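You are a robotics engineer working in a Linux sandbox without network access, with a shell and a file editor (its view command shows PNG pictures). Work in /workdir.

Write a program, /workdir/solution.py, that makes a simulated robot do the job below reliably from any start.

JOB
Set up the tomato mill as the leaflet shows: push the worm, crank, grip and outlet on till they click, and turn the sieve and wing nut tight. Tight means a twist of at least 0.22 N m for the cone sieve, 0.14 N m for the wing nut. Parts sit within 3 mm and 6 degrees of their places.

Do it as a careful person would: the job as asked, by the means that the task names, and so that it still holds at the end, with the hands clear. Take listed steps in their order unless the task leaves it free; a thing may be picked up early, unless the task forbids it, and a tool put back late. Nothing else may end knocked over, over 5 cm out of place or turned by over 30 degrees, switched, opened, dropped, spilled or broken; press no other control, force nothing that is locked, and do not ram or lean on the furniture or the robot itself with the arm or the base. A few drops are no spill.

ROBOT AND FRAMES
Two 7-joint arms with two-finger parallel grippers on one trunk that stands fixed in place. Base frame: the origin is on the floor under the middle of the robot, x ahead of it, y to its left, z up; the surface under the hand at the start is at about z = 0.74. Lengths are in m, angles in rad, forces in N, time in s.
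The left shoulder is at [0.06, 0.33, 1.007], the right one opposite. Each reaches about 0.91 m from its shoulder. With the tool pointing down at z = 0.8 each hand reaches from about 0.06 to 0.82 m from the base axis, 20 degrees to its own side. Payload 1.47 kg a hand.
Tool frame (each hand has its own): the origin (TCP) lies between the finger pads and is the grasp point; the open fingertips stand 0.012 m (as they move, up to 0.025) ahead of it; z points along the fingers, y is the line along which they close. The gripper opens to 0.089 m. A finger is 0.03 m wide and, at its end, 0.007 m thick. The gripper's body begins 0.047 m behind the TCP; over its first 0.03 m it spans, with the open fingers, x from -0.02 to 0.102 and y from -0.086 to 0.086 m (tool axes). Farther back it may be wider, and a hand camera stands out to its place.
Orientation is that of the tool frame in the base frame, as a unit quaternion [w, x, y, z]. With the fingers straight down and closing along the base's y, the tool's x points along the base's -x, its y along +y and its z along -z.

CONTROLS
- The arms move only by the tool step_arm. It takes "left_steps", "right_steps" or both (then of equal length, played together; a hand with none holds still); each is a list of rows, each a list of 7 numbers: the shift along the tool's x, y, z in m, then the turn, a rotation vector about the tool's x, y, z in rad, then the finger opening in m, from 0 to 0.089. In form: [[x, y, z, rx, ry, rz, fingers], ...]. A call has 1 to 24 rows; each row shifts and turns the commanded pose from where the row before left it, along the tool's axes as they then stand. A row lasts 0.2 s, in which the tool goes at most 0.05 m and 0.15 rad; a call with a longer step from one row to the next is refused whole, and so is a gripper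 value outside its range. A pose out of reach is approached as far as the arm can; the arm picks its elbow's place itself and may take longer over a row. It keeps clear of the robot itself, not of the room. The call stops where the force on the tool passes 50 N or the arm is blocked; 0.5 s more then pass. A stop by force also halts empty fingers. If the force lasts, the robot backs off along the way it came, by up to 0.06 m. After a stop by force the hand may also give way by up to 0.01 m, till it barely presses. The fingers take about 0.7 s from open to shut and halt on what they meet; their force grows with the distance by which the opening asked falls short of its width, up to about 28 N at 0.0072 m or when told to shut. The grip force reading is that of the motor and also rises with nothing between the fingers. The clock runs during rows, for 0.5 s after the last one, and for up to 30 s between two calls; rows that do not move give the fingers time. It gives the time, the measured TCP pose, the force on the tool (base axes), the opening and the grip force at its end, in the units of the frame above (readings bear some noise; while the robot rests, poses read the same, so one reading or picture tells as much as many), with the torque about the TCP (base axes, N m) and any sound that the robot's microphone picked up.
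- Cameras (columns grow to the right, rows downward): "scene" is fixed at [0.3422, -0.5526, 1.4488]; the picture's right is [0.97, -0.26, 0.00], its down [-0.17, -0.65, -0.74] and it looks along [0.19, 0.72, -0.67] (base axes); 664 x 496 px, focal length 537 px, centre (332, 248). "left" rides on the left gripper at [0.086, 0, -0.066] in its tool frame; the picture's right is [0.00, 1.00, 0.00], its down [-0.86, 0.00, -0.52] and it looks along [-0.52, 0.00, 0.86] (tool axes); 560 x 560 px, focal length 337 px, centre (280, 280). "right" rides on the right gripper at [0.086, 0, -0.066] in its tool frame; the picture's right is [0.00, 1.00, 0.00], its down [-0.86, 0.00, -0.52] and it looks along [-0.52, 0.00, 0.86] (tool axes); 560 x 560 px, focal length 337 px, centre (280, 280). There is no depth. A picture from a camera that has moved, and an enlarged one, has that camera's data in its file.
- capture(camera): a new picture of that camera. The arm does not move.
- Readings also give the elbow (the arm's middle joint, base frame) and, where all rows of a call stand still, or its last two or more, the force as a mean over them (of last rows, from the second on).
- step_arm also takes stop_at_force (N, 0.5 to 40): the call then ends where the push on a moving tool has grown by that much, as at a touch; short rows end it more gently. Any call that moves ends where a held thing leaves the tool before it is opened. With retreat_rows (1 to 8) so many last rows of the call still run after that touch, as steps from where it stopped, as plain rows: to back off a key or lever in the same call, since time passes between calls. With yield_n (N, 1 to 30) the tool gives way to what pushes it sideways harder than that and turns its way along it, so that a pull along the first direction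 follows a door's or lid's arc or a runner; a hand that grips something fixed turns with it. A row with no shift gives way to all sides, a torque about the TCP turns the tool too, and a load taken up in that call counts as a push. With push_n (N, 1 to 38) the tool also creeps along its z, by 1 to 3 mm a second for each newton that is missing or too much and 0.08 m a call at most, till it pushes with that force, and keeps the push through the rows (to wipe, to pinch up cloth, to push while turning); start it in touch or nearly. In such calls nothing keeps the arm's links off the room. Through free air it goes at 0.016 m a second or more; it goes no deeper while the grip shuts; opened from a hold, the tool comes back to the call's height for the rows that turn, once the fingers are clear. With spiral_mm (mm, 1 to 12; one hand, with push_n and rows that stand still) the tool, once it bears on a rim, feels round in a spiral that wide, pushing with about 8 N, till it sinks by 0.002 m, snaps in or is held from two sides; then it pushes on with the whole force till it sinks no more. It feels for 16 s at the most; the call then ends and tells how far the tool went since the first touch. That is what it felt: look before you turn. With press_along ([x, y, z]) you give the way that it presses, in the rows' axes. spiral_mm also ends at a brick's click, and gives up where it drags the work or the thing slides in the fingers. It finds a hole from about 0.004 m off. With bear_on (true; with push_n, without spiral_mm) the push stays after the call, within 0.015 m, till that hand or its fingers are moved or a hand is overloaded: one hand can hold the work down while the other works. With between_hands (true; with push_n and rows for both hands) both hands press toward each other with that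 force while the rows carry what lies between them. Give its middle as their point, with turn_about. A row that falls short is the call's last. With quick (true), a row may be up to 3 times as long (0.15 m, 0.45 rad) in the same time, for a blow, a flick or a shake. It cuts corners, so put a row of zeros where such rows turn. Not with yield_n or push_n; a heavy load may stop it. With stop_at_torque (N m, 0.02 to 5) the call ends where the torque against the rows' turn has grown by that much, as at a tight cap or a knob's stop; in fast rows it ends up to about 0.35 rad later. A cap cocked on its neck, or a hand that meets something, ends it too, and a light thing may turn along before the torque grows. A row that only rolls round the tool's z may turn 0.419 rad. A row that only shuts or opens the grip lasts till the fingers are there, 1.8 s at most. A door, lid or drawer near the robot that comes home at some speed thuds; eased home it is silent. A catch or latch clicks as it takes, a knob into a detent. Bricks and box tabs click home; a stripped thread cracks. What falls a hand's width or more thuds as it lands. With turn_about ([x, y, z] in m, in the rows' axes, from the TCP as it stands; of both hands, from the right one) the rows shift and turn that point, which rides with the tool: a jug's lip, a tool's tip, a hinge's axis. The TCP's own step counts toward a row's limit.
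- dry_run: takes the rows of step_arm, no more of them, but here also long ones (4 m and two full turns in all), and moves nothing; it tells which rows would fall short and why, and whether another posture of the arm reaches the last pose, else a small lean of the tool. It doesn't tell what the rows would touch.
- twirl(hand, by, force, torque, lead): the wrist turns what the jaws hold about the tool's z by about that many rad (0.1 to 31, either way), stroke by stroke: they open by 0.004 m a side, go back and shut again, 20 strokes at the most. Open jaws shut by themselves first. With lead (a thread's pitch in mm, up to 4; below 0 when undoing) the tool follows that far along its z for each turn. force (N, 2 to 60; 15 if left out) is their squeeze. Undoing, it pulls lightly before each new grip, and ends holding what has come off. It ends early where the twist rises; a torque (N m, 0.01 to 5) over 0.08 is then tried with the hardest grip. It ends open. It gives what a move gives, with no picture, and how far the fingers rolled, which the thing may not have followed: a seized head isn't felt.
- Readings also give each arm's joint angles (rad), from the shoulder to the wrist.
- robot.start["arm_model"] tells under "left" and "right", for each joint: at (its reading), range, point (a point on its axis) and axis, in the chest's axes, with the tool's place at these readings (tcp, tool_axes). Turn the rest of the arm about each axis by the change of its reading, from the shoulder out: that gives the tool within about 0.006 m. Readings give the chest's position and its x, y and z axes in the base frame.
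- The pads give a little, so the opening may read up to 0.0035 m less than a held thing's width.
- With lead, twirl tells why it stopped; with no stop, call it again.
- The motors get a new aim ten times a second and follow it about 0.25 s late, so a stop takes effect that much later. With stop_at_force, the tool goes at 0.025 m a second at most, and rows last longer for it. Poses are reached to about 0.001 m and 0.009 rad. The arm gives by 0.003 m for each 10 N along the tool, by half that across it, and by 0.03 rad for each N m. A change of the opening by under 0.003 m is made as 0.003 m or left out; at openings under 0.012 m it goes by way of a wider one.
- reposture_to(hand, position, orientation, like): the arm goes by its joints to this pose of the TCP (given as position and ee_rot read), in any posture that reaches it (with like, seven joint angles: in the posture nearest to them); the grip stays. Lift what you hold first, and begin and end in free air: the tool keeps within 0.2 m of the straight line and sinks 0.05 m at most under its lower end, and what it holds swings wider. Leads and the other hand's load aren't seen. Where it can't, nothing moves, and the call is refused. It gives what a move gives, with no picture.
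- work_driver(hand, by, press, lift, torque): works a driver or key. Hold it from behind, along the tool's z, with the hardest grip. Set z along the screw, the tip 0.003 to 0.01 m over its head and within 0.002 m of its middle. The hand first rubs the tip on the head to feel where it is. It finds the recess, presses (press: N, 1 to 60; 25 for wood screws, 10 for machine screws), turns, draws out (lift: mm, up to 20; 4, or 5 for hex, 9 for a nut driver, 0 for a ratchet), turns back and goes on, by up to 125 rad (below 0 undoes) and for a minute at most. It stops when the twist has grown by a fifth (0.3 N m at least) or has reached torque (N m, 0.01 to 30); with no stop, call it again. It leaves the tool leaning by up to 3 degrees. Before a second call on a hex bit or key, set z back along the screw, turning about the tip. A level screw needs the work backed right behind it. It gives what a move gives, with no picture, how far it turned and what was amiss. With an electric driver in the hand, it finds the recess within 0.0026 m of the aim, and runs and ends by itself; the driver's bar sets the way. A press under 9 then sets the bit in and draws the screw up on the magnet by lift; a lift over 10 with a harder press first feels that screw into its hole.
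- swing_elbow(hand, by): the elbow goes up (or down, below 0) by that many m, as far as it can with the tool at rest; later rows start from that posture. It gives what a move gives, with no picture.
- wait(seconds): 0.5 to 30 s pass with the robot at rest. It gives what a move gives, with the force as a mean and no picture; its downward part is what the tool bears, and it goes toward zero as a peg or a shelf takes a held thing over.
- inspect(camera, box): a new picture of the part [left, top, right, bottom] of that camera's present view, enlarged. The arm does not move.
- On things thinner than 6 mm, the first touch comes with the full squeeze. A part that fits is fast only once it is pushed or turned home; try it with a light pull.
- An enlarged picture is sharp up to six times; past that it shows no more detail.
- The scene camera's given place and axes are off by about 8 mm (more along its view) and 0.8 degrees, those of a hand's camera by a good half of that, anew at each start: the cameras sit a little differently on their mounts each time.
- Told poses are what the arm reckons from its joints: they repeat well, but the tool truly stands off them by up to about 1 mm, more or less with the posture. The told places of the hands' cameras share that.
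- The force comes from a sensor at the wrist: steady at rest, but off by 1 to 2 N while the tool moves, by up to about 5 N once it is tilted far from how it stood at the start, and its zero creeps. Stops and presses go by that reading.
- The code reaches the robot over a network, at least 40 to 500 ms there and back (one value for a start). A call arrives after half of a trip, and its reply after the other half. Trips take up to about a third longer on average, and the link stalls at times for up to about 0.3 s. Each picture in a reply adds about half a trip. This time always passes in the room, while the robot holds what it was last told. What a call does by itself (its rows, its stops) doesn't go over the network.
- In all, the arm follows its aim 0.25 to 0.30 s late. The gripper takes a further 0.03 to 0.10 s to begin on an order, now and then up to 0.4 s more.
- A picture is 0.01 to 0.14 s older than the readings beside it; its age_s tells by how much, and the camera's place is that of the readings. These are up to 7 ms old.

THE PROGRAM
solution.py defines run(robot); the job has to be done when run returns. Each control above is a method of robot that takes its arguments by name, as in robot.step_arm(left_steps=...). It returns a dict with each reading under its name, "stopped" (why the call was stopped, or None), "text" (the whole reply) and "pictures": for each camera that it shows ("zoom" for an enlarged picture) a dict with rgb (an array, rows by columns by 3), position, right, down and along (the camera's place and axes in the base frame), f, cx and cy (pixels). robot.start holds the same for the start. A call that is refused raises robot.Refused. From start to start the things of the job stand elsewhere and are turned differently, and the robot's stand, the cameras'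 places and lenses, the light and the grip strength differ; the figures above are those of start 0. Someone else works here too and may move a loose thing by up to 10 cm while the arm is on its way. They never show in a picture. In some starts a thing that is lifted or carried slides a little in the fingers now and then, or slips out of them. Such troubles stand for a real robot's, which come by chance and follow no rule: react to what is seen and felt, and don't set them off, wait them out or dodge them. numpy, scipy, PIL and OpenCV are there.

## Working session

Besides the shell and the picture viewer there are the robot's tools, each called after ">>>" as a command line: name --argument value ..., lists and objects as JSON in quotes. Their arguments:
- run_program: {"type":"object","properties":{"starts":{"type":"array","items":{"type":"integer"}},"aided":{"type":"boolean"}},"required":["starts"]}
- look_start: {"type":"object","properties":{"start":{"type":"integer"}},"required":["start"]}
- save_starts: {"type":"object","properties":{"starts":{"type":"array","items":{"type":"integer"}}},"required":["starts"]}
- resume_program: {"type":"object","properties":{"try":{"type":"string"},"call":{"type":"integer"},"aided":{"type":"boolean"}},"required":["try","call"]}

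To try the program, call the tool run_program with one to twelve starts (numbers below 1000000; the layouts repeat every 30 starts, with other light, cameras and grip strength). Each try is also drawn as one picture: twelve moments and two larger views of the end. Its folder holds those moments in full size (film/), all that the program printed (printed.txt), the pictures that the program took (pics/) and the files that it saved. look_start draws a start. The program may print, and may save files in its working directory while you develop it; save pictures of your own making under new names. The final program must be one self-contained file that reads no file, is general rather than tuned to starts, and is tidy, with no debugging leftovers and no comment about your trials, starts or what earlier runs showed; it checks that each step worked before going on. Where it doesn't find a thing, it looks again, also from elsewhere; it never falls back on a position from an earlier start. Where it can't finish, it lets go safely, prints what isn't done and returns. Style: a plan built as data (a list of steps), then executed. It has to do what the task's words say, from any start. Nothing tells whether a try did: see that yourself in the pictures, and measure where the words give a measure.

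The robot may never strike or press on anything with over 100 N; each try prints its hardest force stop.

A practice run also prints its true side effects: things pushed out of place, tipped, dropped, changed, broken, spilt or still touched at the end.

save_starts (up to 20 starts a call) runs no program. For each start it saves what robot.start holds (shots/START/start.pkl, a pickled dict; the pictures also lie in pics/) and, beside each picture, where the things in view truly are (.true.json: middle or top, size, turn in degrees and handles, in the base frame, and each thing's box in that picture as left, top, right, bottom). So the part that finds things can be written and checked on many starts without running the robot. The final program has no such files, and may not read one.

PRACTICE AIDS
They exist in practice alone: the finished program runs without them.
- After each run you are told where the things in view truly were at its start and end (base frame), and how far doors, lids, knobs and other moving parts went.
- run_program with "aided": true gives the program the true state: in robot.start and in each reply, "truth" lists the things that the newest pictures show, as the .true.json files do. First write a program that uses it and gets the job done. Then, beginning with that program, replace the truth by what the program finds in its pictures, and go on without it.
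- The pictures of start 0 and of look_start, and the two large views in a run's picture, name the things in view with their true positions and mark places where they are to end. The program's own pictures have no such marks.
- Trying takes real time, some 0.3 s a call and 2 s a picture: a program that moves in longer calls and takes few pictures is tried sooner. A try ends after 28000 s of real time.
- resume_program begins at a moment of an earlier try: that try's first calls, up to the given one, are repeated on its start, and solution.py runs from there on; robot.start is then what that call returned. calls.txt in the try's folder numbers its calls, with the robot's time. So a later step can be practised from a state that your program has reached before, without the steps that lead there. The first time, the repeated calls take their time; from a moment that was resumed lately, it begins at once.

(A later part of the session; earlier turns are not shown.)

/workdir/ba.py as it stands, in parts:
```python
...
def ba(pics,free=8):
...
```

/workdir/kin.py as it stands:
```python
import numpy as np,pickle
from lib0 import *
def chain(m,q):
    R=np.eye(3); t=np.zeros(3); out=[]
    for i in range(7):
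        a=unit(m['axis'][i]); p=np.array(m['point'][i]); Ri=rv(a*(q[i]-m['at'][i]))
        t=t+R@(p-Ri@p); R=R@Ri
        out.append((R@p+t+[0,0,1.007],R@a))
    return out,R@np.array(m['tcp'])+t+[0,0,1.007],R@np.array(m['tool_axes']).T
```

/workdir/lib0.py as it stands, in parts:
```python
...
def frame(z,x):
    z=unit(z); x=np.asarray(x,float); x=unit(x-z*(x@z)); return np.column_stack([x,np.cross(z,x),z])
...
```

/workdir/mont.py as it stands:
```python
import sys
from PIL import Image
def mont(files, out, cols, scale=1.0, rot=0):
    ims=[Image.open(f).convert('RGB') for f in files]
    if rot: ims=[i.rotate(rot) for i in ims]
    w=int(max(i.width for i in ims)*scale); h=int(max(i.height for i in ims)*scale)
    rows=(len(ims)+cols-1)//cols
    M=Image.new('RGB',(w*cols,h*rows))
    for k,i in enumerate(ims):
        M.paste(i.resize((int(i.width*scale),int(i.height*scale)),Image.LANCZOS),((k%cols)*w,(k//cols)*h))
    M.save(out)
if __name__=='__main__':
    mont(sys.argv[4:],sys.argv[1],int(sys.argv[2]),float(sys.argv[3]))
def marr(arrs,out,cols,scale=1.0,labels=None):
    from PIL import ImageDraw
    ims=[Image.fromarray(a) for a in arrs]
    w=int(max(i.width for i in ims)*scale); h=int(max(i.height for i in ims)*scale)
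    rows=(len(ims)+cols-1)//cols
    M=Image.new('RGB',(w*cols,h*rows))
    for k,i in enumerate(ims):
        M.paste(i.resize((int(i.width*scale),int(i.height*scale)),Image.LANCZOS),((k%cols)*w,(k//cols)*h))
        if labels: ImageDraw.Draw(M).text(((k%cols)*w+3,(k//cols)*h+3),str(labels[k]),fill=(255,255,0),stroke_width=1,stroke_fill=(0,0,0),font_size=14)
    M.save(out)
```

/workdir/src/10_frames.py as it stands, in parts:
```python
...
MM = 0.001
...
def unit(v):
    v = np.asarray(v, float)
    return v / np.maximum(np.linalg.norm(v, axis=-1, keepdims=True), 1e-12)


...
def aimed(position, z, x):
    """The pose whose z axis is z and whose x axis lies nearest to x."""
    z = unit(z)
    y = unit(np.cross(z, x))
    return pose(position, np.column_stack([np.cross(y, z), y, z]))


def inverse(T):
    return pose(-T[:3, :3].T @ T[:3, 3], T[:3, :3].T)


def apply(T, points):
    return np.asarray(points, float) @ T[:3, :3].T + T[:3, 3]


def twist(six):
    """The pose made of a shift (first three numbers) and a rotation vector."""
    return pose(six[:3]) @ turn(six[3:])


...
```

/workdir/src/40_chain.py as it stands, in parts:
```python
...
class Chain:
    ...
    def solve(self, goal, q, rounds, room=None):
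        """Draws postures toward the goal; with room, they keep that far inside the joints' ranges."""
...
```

View /workdir/v/m1.png

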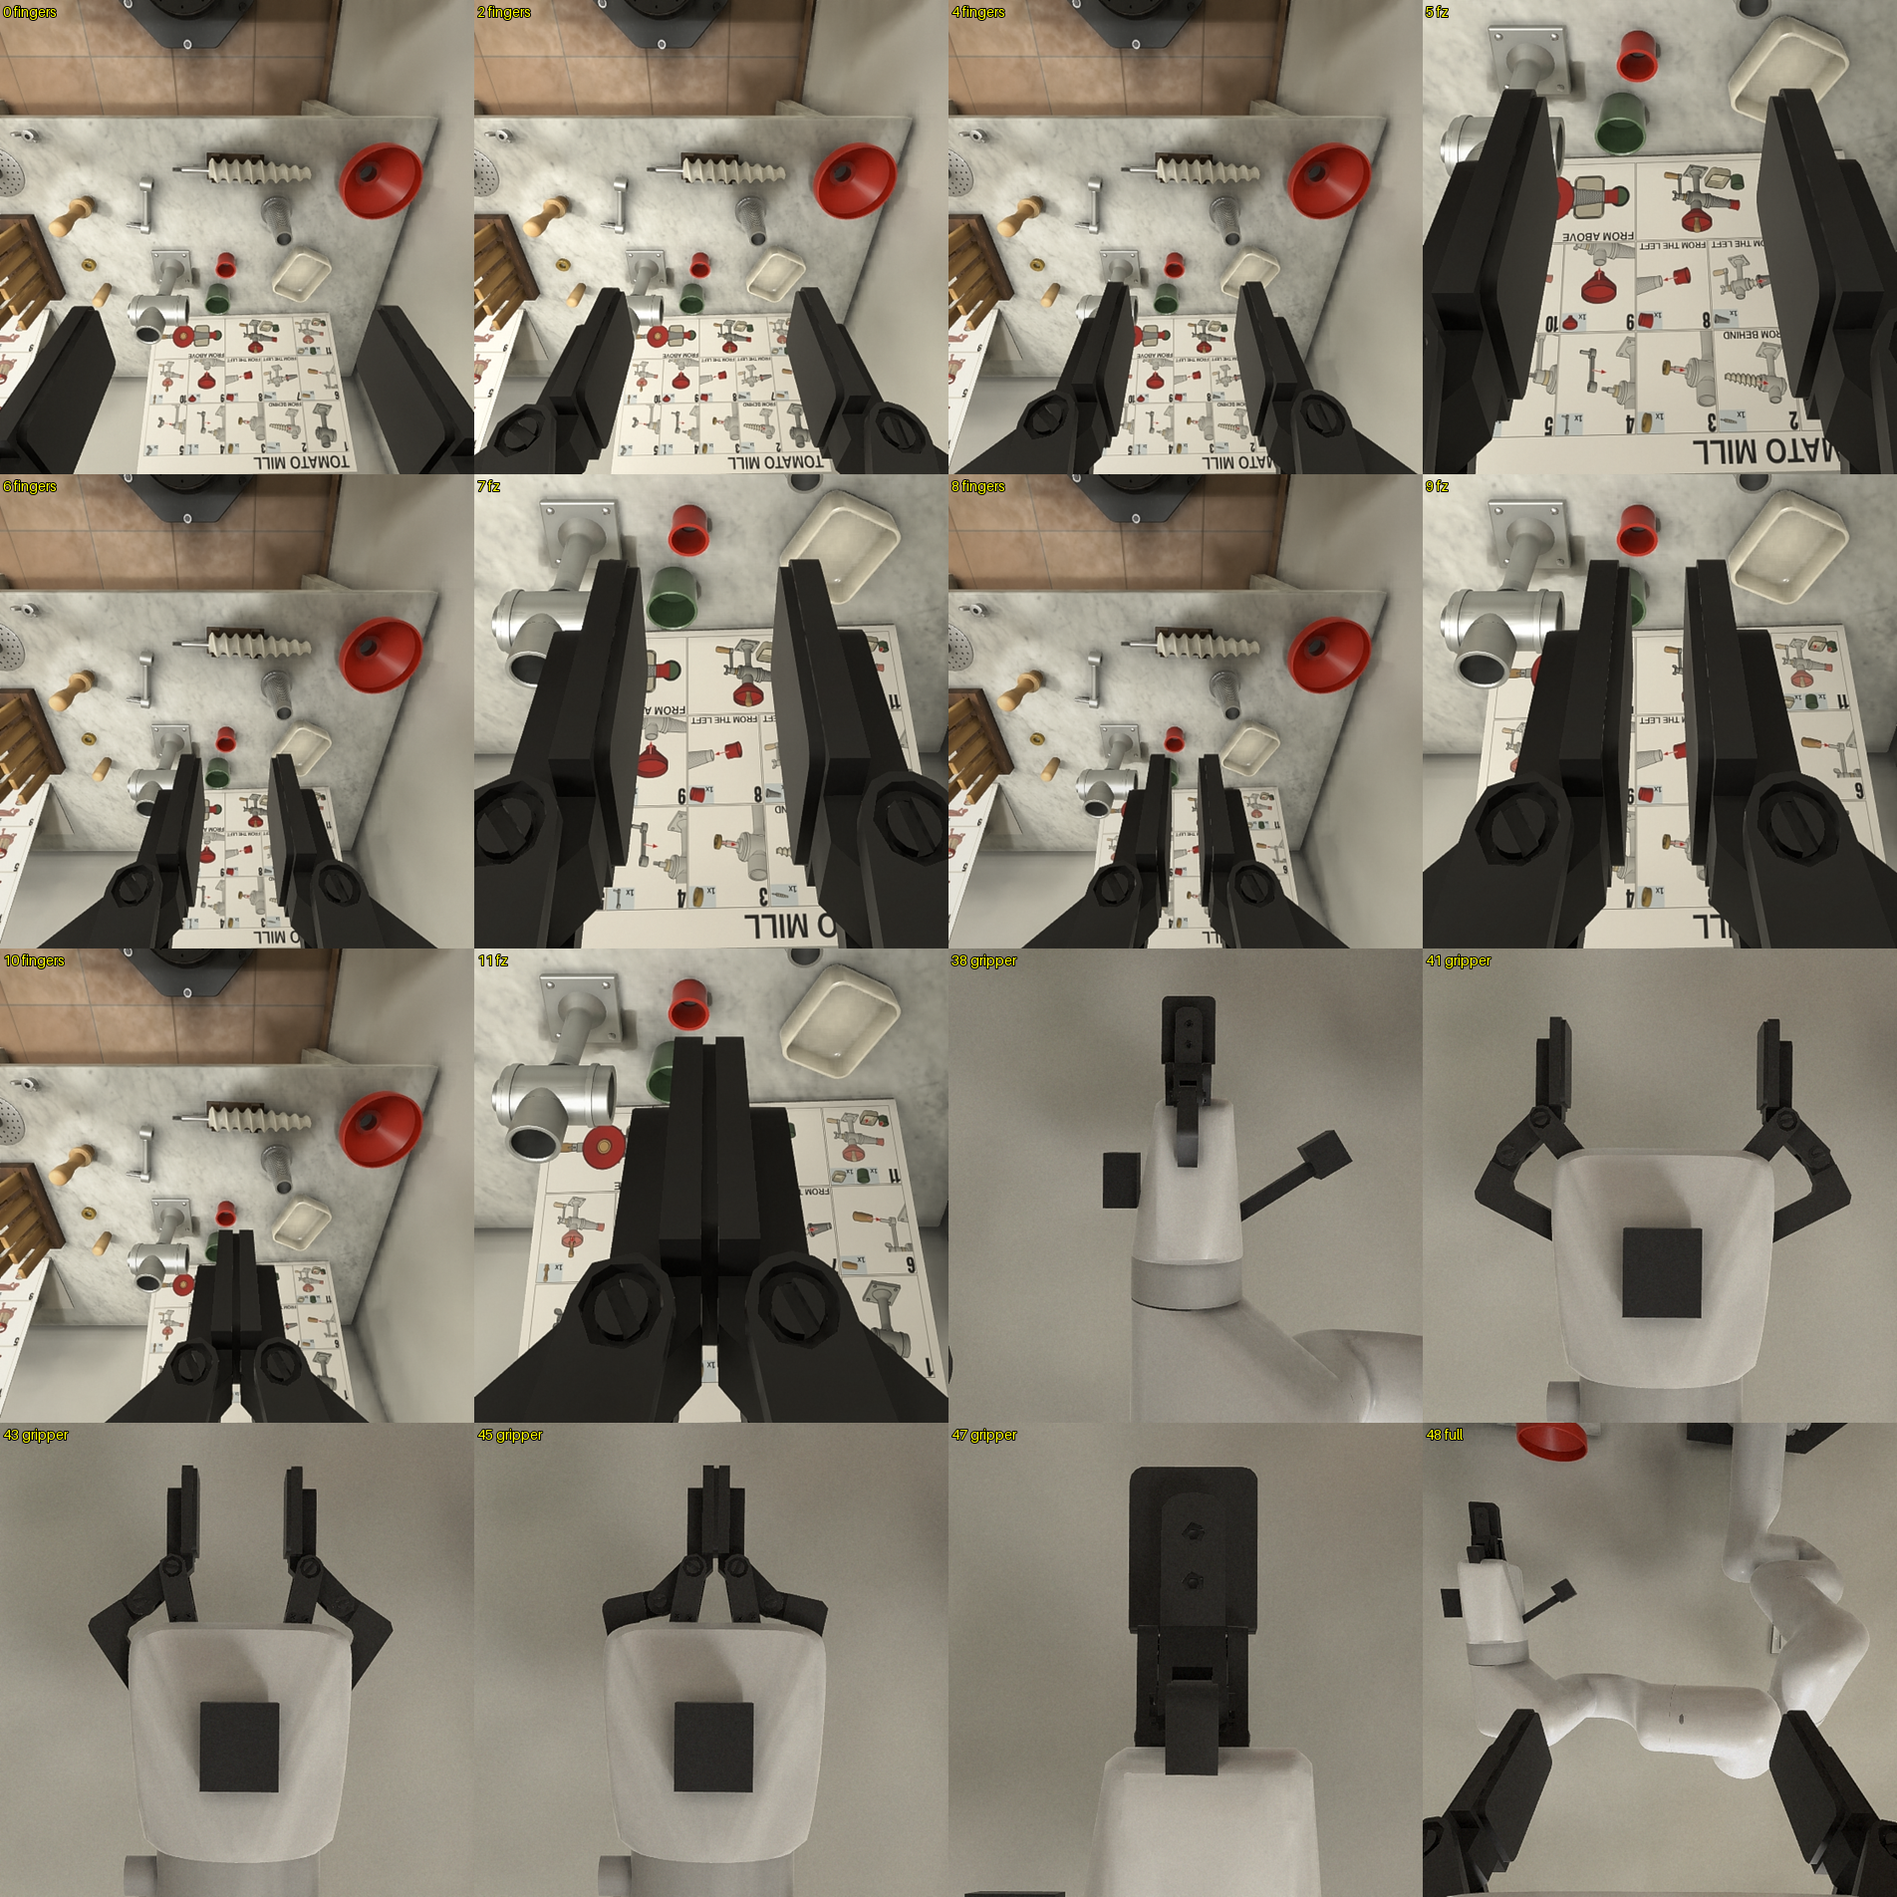

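View /workdir/v/m2.png

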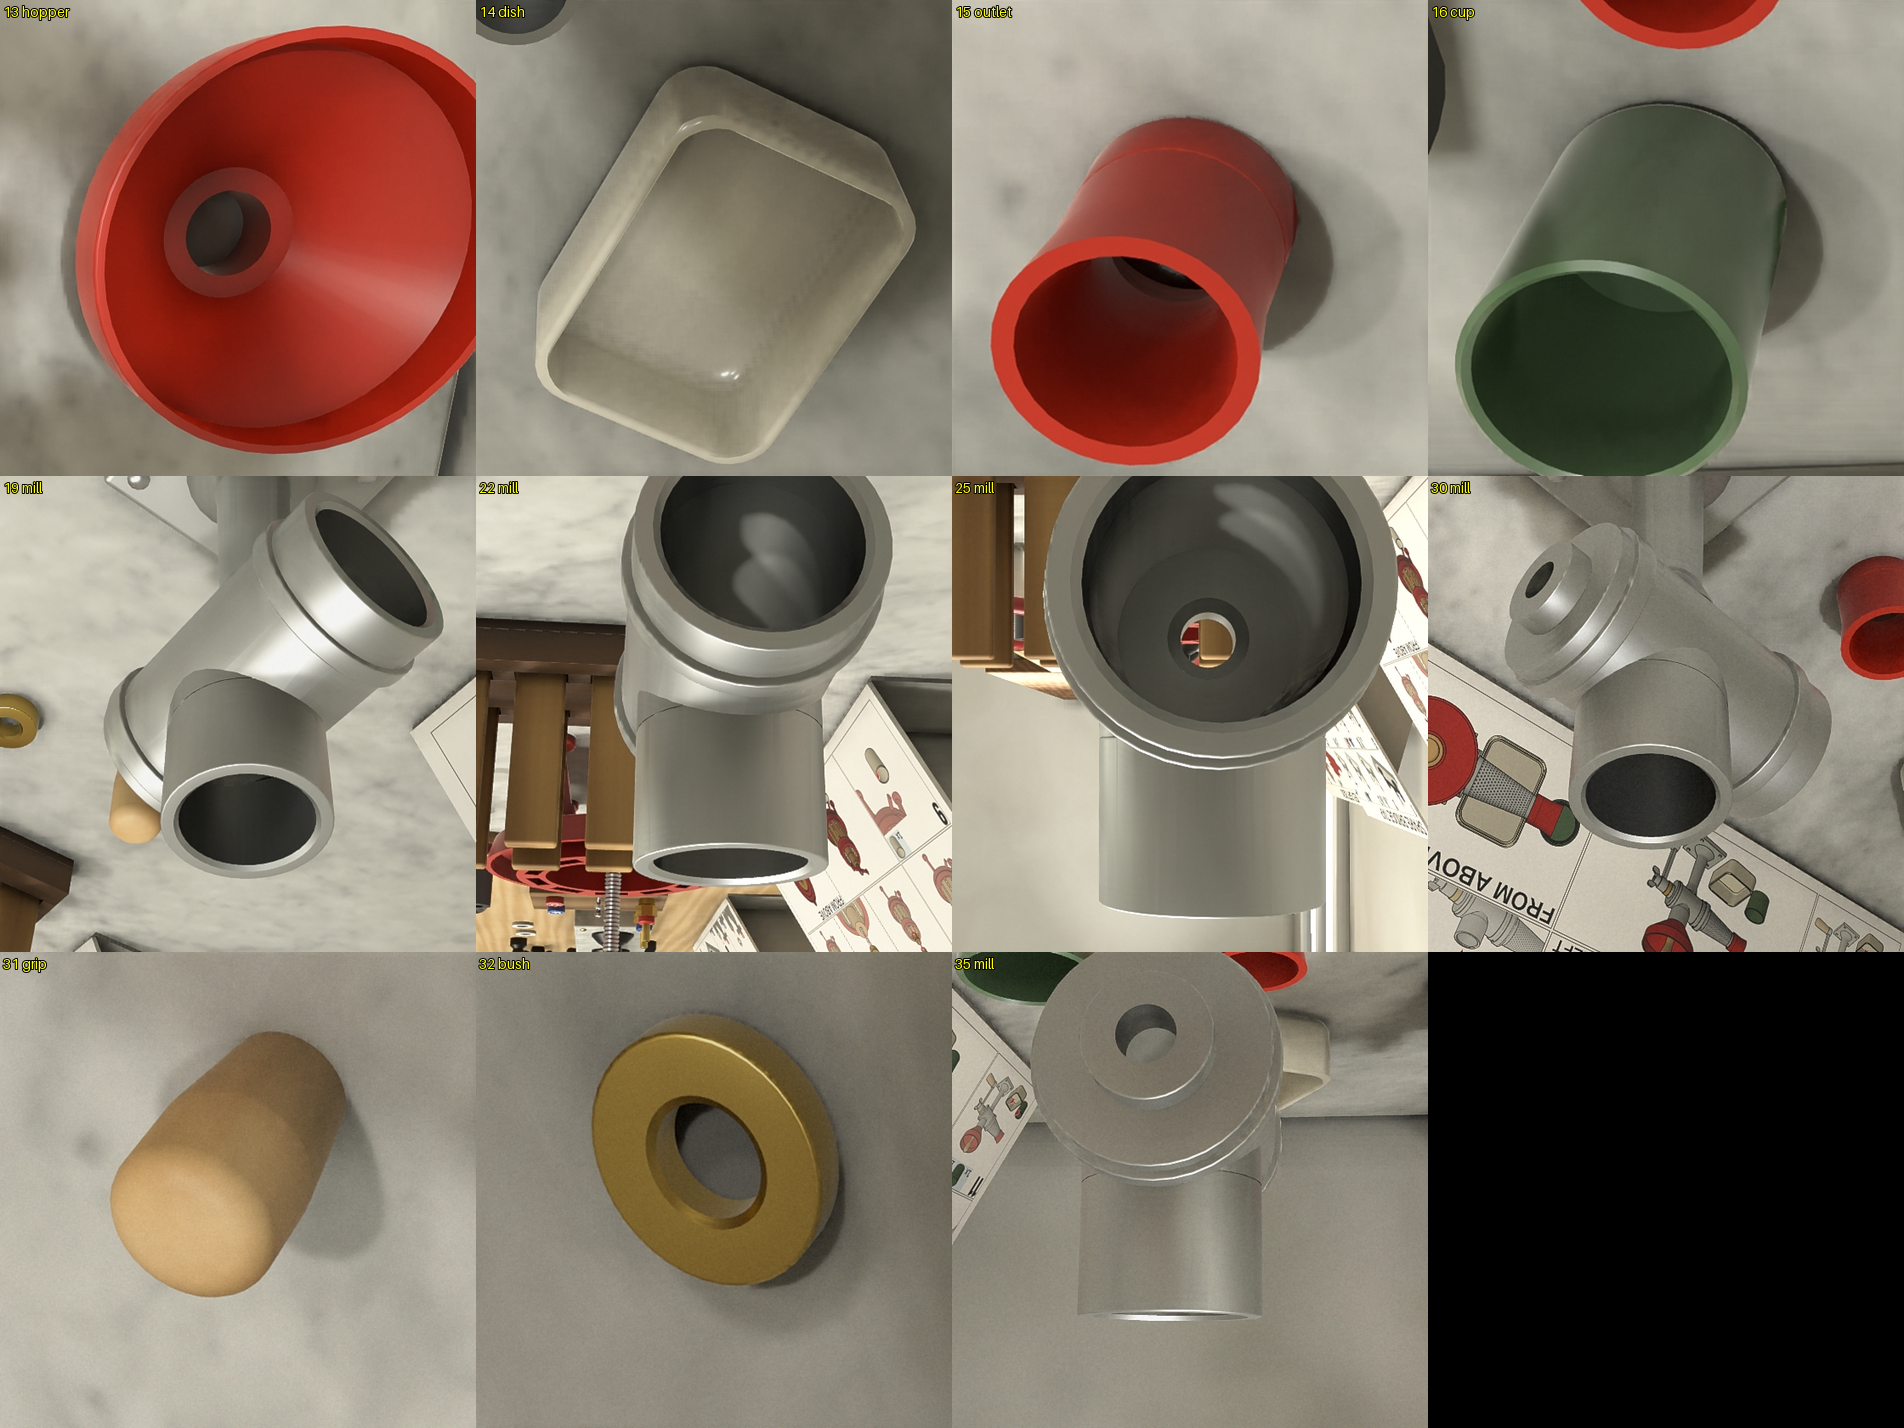

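```bash
cd /workdir; cat > dev.py <<'EOF'
import sys,glob,pickle,json,time,os
def load(ns,*pats):
    for p in pats:
        for f in sorted(glob.glob(f'/workdir/src/{p}*.py')): exec(compile(open(f).read(),f,'exec'),ns)
EOF
python3 - <<'EOF'
from ba import *
import ba as B_
from mont import *
S=pickle.load(open('runs/004_start0/survey.pkl','rb'));S2=pickle.load(open('runs/005_start0/survey.pkl','rb'))
for h in('left','right'):
    L=[]
    for hh,n,pic,r in S2:
        if hh==h and n=='full':
            R1=q2R(r[h+'_ee_rot']);p1=np.array(r[h+'_position']);C=np.column_stack([pic['right'],pic['down'],pic['along']])
            L.append(np.r_[R1.T@(pic['position']-p1),Rot.from_matrix(RC.T@R1.T@C).as_rotvec()])
    print(h,np.mean(L,0),np.std(L,0))
A=S+S2
cal={}
for h in('left','right'):
    x,X=ba([s[2] for s in A if s[0]==h and s[1] not in('fingers','fz','gripper')],6); cal[h]=x
    z=X[:,2]; print(' table z',np.median(z[abs(z-0.74)<0.004]))
pickle.dump((A,cal),open('surv.pkl','wb'))
print([(i,s[0][0],s[1]) for i,s in enumerate(A) if s[1]!='full'])
EOF
```

```text
left [ 0.0863 -0.0001 -0.0668  0.0006  0.0004  0.0005] [0.0002 0.0002 0.0002 0.0003 0.0012 0.0008]
right [ 0.087  -0.     -0.0666 -0.0023 -0.0005  0.0005] [0.0001 0.0003 0.0001 0.0005 0.0005 0.0008]
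19951 7123 x [-0.0007  0.0004  0.0108  0.0037  0.0076  0.0002] rms 0.4377643378097683 med 0.3089321316394767
 table z 0.7408339157515846
7218 944 x [-0.0007  0.0042 -0.0008 -0.0004 -0.0018 -0.0047] rms 0.44347318277870246 med 0.32003235371758676
 table z 0.7407201010273323
[(1, 'l', 'above'), (2, 'l', 'final'), (4, 'l', 'worm'), (5, 'l', 'wshaft'), (6, 'l', 'wtip'), (7, 'l', 'sieve'), (8, 'l', 'dish'), (10, 'l', 'mill'), (12, 'l', 'mill'), (14, 'l', 'mill'), (15, 'l', 'millhead'), (16, 'l', 'outlet'), (17, 'l', 'sieve'), (18, 'l', 'cup'), (19, 'l', 'dish'), (20, 'l', 'pusher'), (23, 'l', 'mill'), (25, 'l', 'mill'), (27, 'l', 'mill'), (31, 'r', 'crank'), (32, 'r', 'nut'), (33, 'r', 'bush'), (35, 'r', 'crank'), (36, 'r', 'nut'), (37, 'r', 'bush'), (38, 'r', 'grip'), (39, 'r', 'pusher'), (42, 'r', 'crank'), (43, 'r', 'crankhub'), (44, 'r', 'wshaft'), (45, 'r', 'nut'), (46, 'r', 'hopper'), (48, 'r', 'mill'), (50, 'r', 'mill'), (51, 'l', 'fingers'), (52, 'l', 'fz'), (53, 'l', 'fingers'), (54, 'l', 'fz'), (55, 'l', 'fingers'), (56, 'l', 'fz'), (57, 'l', 'fingers'), (58, 'l', 'fz'), (59, 'l', 'fingers'), (60, 'l', 'fz'), (61, 'l', 'fingers'), (62, 'l', 'fz'), (64, 'l', 'hopper'), (65, 'l', 'dish'), (66, 'l', 'outlet'), (67, 'l', 'cup'), (70, 'l', 'mill'), (73, 'l', 'mill'), (76, 'l', 'mill'), (81, 'r', 'mill'), (82, 'r', 'grip'), (83, 'r', 'bush'), (86, 'r', 'mill'), (89, 'r', 'gripper'), (92, 'r', 'gripper'), (94, 'r', 'gripper'), (96, 'r', 'gripper'), (98, 'r', 'gripper')]
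```

```bash
cd /workdir; cat > src/20_shapes.py <<'EOF'
# ---------------------------------------------------------------- shapes

def lathe(profile, place=np.eye(4), sides=40):
    """Rings of a turned solid from (radius, height) pairs in mm, counter-clockwise round its section."""
    radius, height = np.array(profile, float).T[:, :, None] * MM
    angle = np.arange(sides) * 2 * np.pi / sides
    return apply(place, np.stack([radius * np.cos(angle), radius * np.sin(angle), height + 0 * angle], -1))


def prism(outline, low, high, place=np.eye(4)):
    """Rings of a counter-clockwise outline in mm, drawn out between two heights."""
    outline = np.array(outline, float)
    middle = outline * 0 + outline.mean(0)
    levels = ((middle, low), (outline, low), (outline, high), (middle, high))
    return apply(place, MM * np.array([np.c_[ring, np.full(len(ring), z)] for ring, z in levels]))


def rounded(half_x, half_y, radius, steps=5):
    corners = []
    for quarter, (sx, sy) in enumerate(((1, 1), (-1, 1), (-1, -1), (1, -1))):
        for angle in (quarter + np.linspace(0, 1, steps)) * np.pi / 2:
            corners.append((sx * (half_x - radius) + radius * np.cos(angle),
                            sy * (half_y - radius) + radius * np.sin(angle)))
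    return np.array(corners)


class Shape:
    """A mesh made of stacks of rings. It tells which of its edges a camera sees."""

    def __init__(self, *solids):
        self.solids = solids
        edges, triangles = [], []
        for rings in solids:
            a, d = rings[:-1], rings[1:]
            b, c = np.roll(a, -1, 1), np.roll(d, -1, 1)
            normal = unit(np.cross(c - a, d - b) / MM ** 2)
            edges.append(np.stack([a, b, normal, np.roll(normal, 1, 0)], 2).reshape(-1, 4, 3))
            edges.append(np.stack([a, d, normal, np.roll(normal, 1, 1)], 2).reshape(-1, 4, 3))
            triangles += [np.stack(corners, 2).reshape(-1, 3, 3) for corners in ((a, b, c), (a, c, d))]
        edges, triangles = np.concatenate(edges), np.concatenate(triangles)
        edges = edges[np.linalg.norm(edges[:, 1] - edges[:, 0], axis=1) > 1e-7]
        self.start, self.end, self.side_a, self.side_b = edges.transpose(1, 0, 2)
        self.sharp = (self.side_a * self.side_b).sum(1) < 0.8
        normals = np.cross(triangles[:, 1] - triangles[:, 0], triangles[:, 2] - triangles[:, 0])
        area = np.linalg.norm(normals, axis=1) / 2
        real = area > 1e-12
        self.triangles, self.normals, self.areas = triangles[real], unit(normals[real]), area[real]
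        self.corners = np.concatenate([rings.reshape(-1, 3) for rings in solids])
        self.middle = (self.corners.min(0) + self.corners.max(0)) / 2
        self.radius = np.linalg.norm(self.corners - self.middle, axis=1).max()

    def front(self, T):
        """The triangles that face a camera, in the camera's frame; T is the shape's pose in it."""
        facing = ((inverse(T)[:3, 3] - self.triangles[:, 0]) * self.normals).sum(1) > 0
        return apply(T, self.triangles[facing])

    def outline(self, eye, count):
        """Points on the edges as seen from eye, hidden or not: edge, place on it, normal, is it a contour."""
        ray = unit((self.start + self.end) / 2 - eye)
        front_a, front_b = (self.side_a * ray).sum(1) < 0, (self.side_b * ray).sum(1) < 0
        contour = front_a != front_b
        across = np.cross(self.end - self.start, ray)
        length = np.linalg.norm(across, axis=1) * (contour | self.sharp & front_a)
        reached = np.cumsum(length)
        marks = (np.arange(count) + 0.5) * reached[-1] / count
        edge = np.searchsorted(reached, marks)
        outward = self.side_a[edge] + self.side_b[edge]
        outward -= ray[edge] * (outward * ray[edge]).sum(1, keepdims=True)
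        across = across[edge] * np.where((across[edge] * outward).sum(1, keepdims=True) < 0, -1, 1)
        normal = unit(np.where(self.sharp[edge, None], across, outward))
        return edge, 1 - (reached[edge] - marks) / length[edge], normal, contour[edge]

    def on_edges(self, edge, part):
        return self.start[edge] + part[:, None] * (self.end - self.start)[edge]

    def surface(self, spacing):
        """Points spread over the surface, and their normals."""
        reached = np.cumsum(self.areas)
        count = int(reached[-1] / spacing ** 2) + 1
        face = np.searchsorted(reached, (np.arange(count) + 0.5) * reached[-1] / count)
        weights = np.random.default_rng(0).dirichlet((1, 1, 1), count)
        return (self.triangles[face] * weights[:, :, None]).sum(1), self.normals[face]


def hidden(points, triangles, slack=1.2 * MM):
    """Which points lie behind one of the triangles; all in a camera's frame."""
    triangles = triangles[triangles[:, :, 2].min(1) > 0.01]
    spot = (points[:, :2] / points[:, 2:]).astype(np.float32)
    flat = (triangles[:, :, :2] / triangles[:, :, 2:]).astype(np.float32)
    low, high = flat.min(1), flat.max(1)
    point, face = np.nonzero((spot[:, :1] > low[:, 0]) & (spot[:, :1] < high[:, 0])
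                             & (spot[:, 1:] > low[:, 1]) & (spot[:, 1:] < high[:, 1]))
    arms = flat[face] - spot[point, None]
    first, second = np.roll(arms, -1, 1), np.roll(arms, -2, 1)
    share = first[..., 0] * second[..., 1] - first[..., 1] * second[..., 0]
    inside = (share > 0).all(1) | (share < 0).all(1)
    point, face, share = point[inside], face[inside], share[inside]
    depth = share.sum(1) / (share / triangles[face, :, 2]).sum(1)
    covered = np.zeros(len(points), bool)
    covered[point[depth < points[point, 2] - slack]] = True
    return covered


EOF
cat > prof.py <<'EOF'
from dev import *
load(globals(),'00','10','20')
from mont import *
A,cal=pickle.load(open('surv.pkl','rb'))
def camT(i):
    h,n,p,r=A[i]; return aimed(p['position'],p['along'],p['right'])@twist(cal[h])
def pr(i,P):
    c=apply(inverse(camT(i)),P); p=A[i][2]; return c[...,:2]/c[...,2:]*p['f']+[p['cx'],p['cy']]
def limb(i,o,ax,rmax,z0,z1,px=560):
    o=np.array(o,float); ax=unit(ax); s=max(2*rmax,z1-z0)/px
    d=camT(i)[:3,3]-o; d-=ax*(d@ax); rho=np.linalg.norm(d); e1=unit(d); e2=np.cross(ax,e1)
    r=(np.arange(px)-px/2)*s*MM; z=(z1-np.arange(px)*s)*MM
    P=o+z[:,None,None]*ax+(r*r/rho)[None,:,None]*e1+(r*np.sqrt(1-(r/rho)**2))[None,:,None]*e2
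    uv=pr(i,P).astype(np.float32)-0.5
    im=cv2.remap(A[i][2]['rgb'],uv[...,0],uv[...,1],cv2.INTER_LINEAR)
    st=5 if s<0.13 else 10
    for a in range(-200,200,st):
        for b in range(-300,300,st):
            u,v=int(round(px/2+a/s)),int(round((z1-b)/s))
            cv2.circle(im,(u,v),1,(0,255,255) if a else (255,0,255),-1)
            if a==0: cv2.putText(im,str(b),(2,v+4),0,0.4,(0,0,255),1)
        cv2.putText(im,str(a),(u-8,px-3),0,0.4,(0,0,255),1)
    return im
def tri(obs):
    M=np.zeros((3,3));b=np.zeros(3)
    for i,u,v in obs:
        T=camT(i);p=A[i][2];d=unit(T[:3,:3]@[(u-p['cx'])/p['f'],(v-p['cy'])/p['f'],1]);N=np.eye(3)-np.outer(d,d);M+=N;b+=N@T[:3,3]
    return np.linalg.solve(M,b)
if __name__=='__main__':
    k=1/0.85
    print('mouth',tri([(70,372*k,(566-476)*k),(73,762*k,(540-476)*k),(76,(1222-952)*k,(583-476)*k)]))
    print('throat',tri([(70,247*k,(821-476)*k),(73,(731-476)*k,(863-476)*k),(81,(1650-1428)*k,(795-476)*k)]))
    print('mouth',tri([(70,372*k,(566-476)*k),(73,(762-476)*k,(540-476)*k),(76,(1222-952)*k,(583-476)*k)]))
    print('boss',tri([(81,(1539-1428)*k,(579-476)*k),(86,(1146-952)*k,(1033-952)*k)]))
EOF
python3 prof.py
```

```text
mouth [0.66688095 0.10386868 0.88752195]
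throat [0.65052342 0.01752519 0.92456534]
mouth [0.64965842 0.07341531 0.87185844]
boss [ 0.65070358 -0.02875481  0.87085208]
```

```bash
cd /workdir; python3 - <<'EOF'
from prof import *
wa=np.array([np.cos(np.radians(88)),np.sin(np.radians(88)),0])
I=[limb(12,[0.65,0.0175,0.871],Y,60,-55,65),limb(14,[0.65,0.0175,0.74],Z,100,-5,195),limb(15,[0.65,0.0175,0.871],Y,60,-55,65),
limb(4,np.array([0.431,0.171,0.766])-wa*0.1165,wa,120,-5,240),limb(5,np.array([0.431,0.171,0.766])-wa*0.1165,wa,40,-5,85),limb(6,np.array([0.431,0.171,0.766])-wa*0.1165,wa,60,115,240),
limb(17,[0.515,0.238,0.74],Z,60,-5,115),limb(16,[0.631,0.141,0.74],Z,30,-10,50),limb(39,[0.498,-0.118,0.74],Z,60,-5,118),
limb(46,[0.436,0.39,0.74],Z,70,-30,100),limb(18,[0.721,0.121,0.74],Z,35,-10,60),limb(20,[0.706,-0.129,0.74],Z,35,-5,65)]
marr(I,'v/m1.png',3,1.0)
marr(I[:6],'v/m1.png',3,1.0);marr(I[6:],'v/m2.png',3,1.0)
EOF
```

```text
(no output)
```

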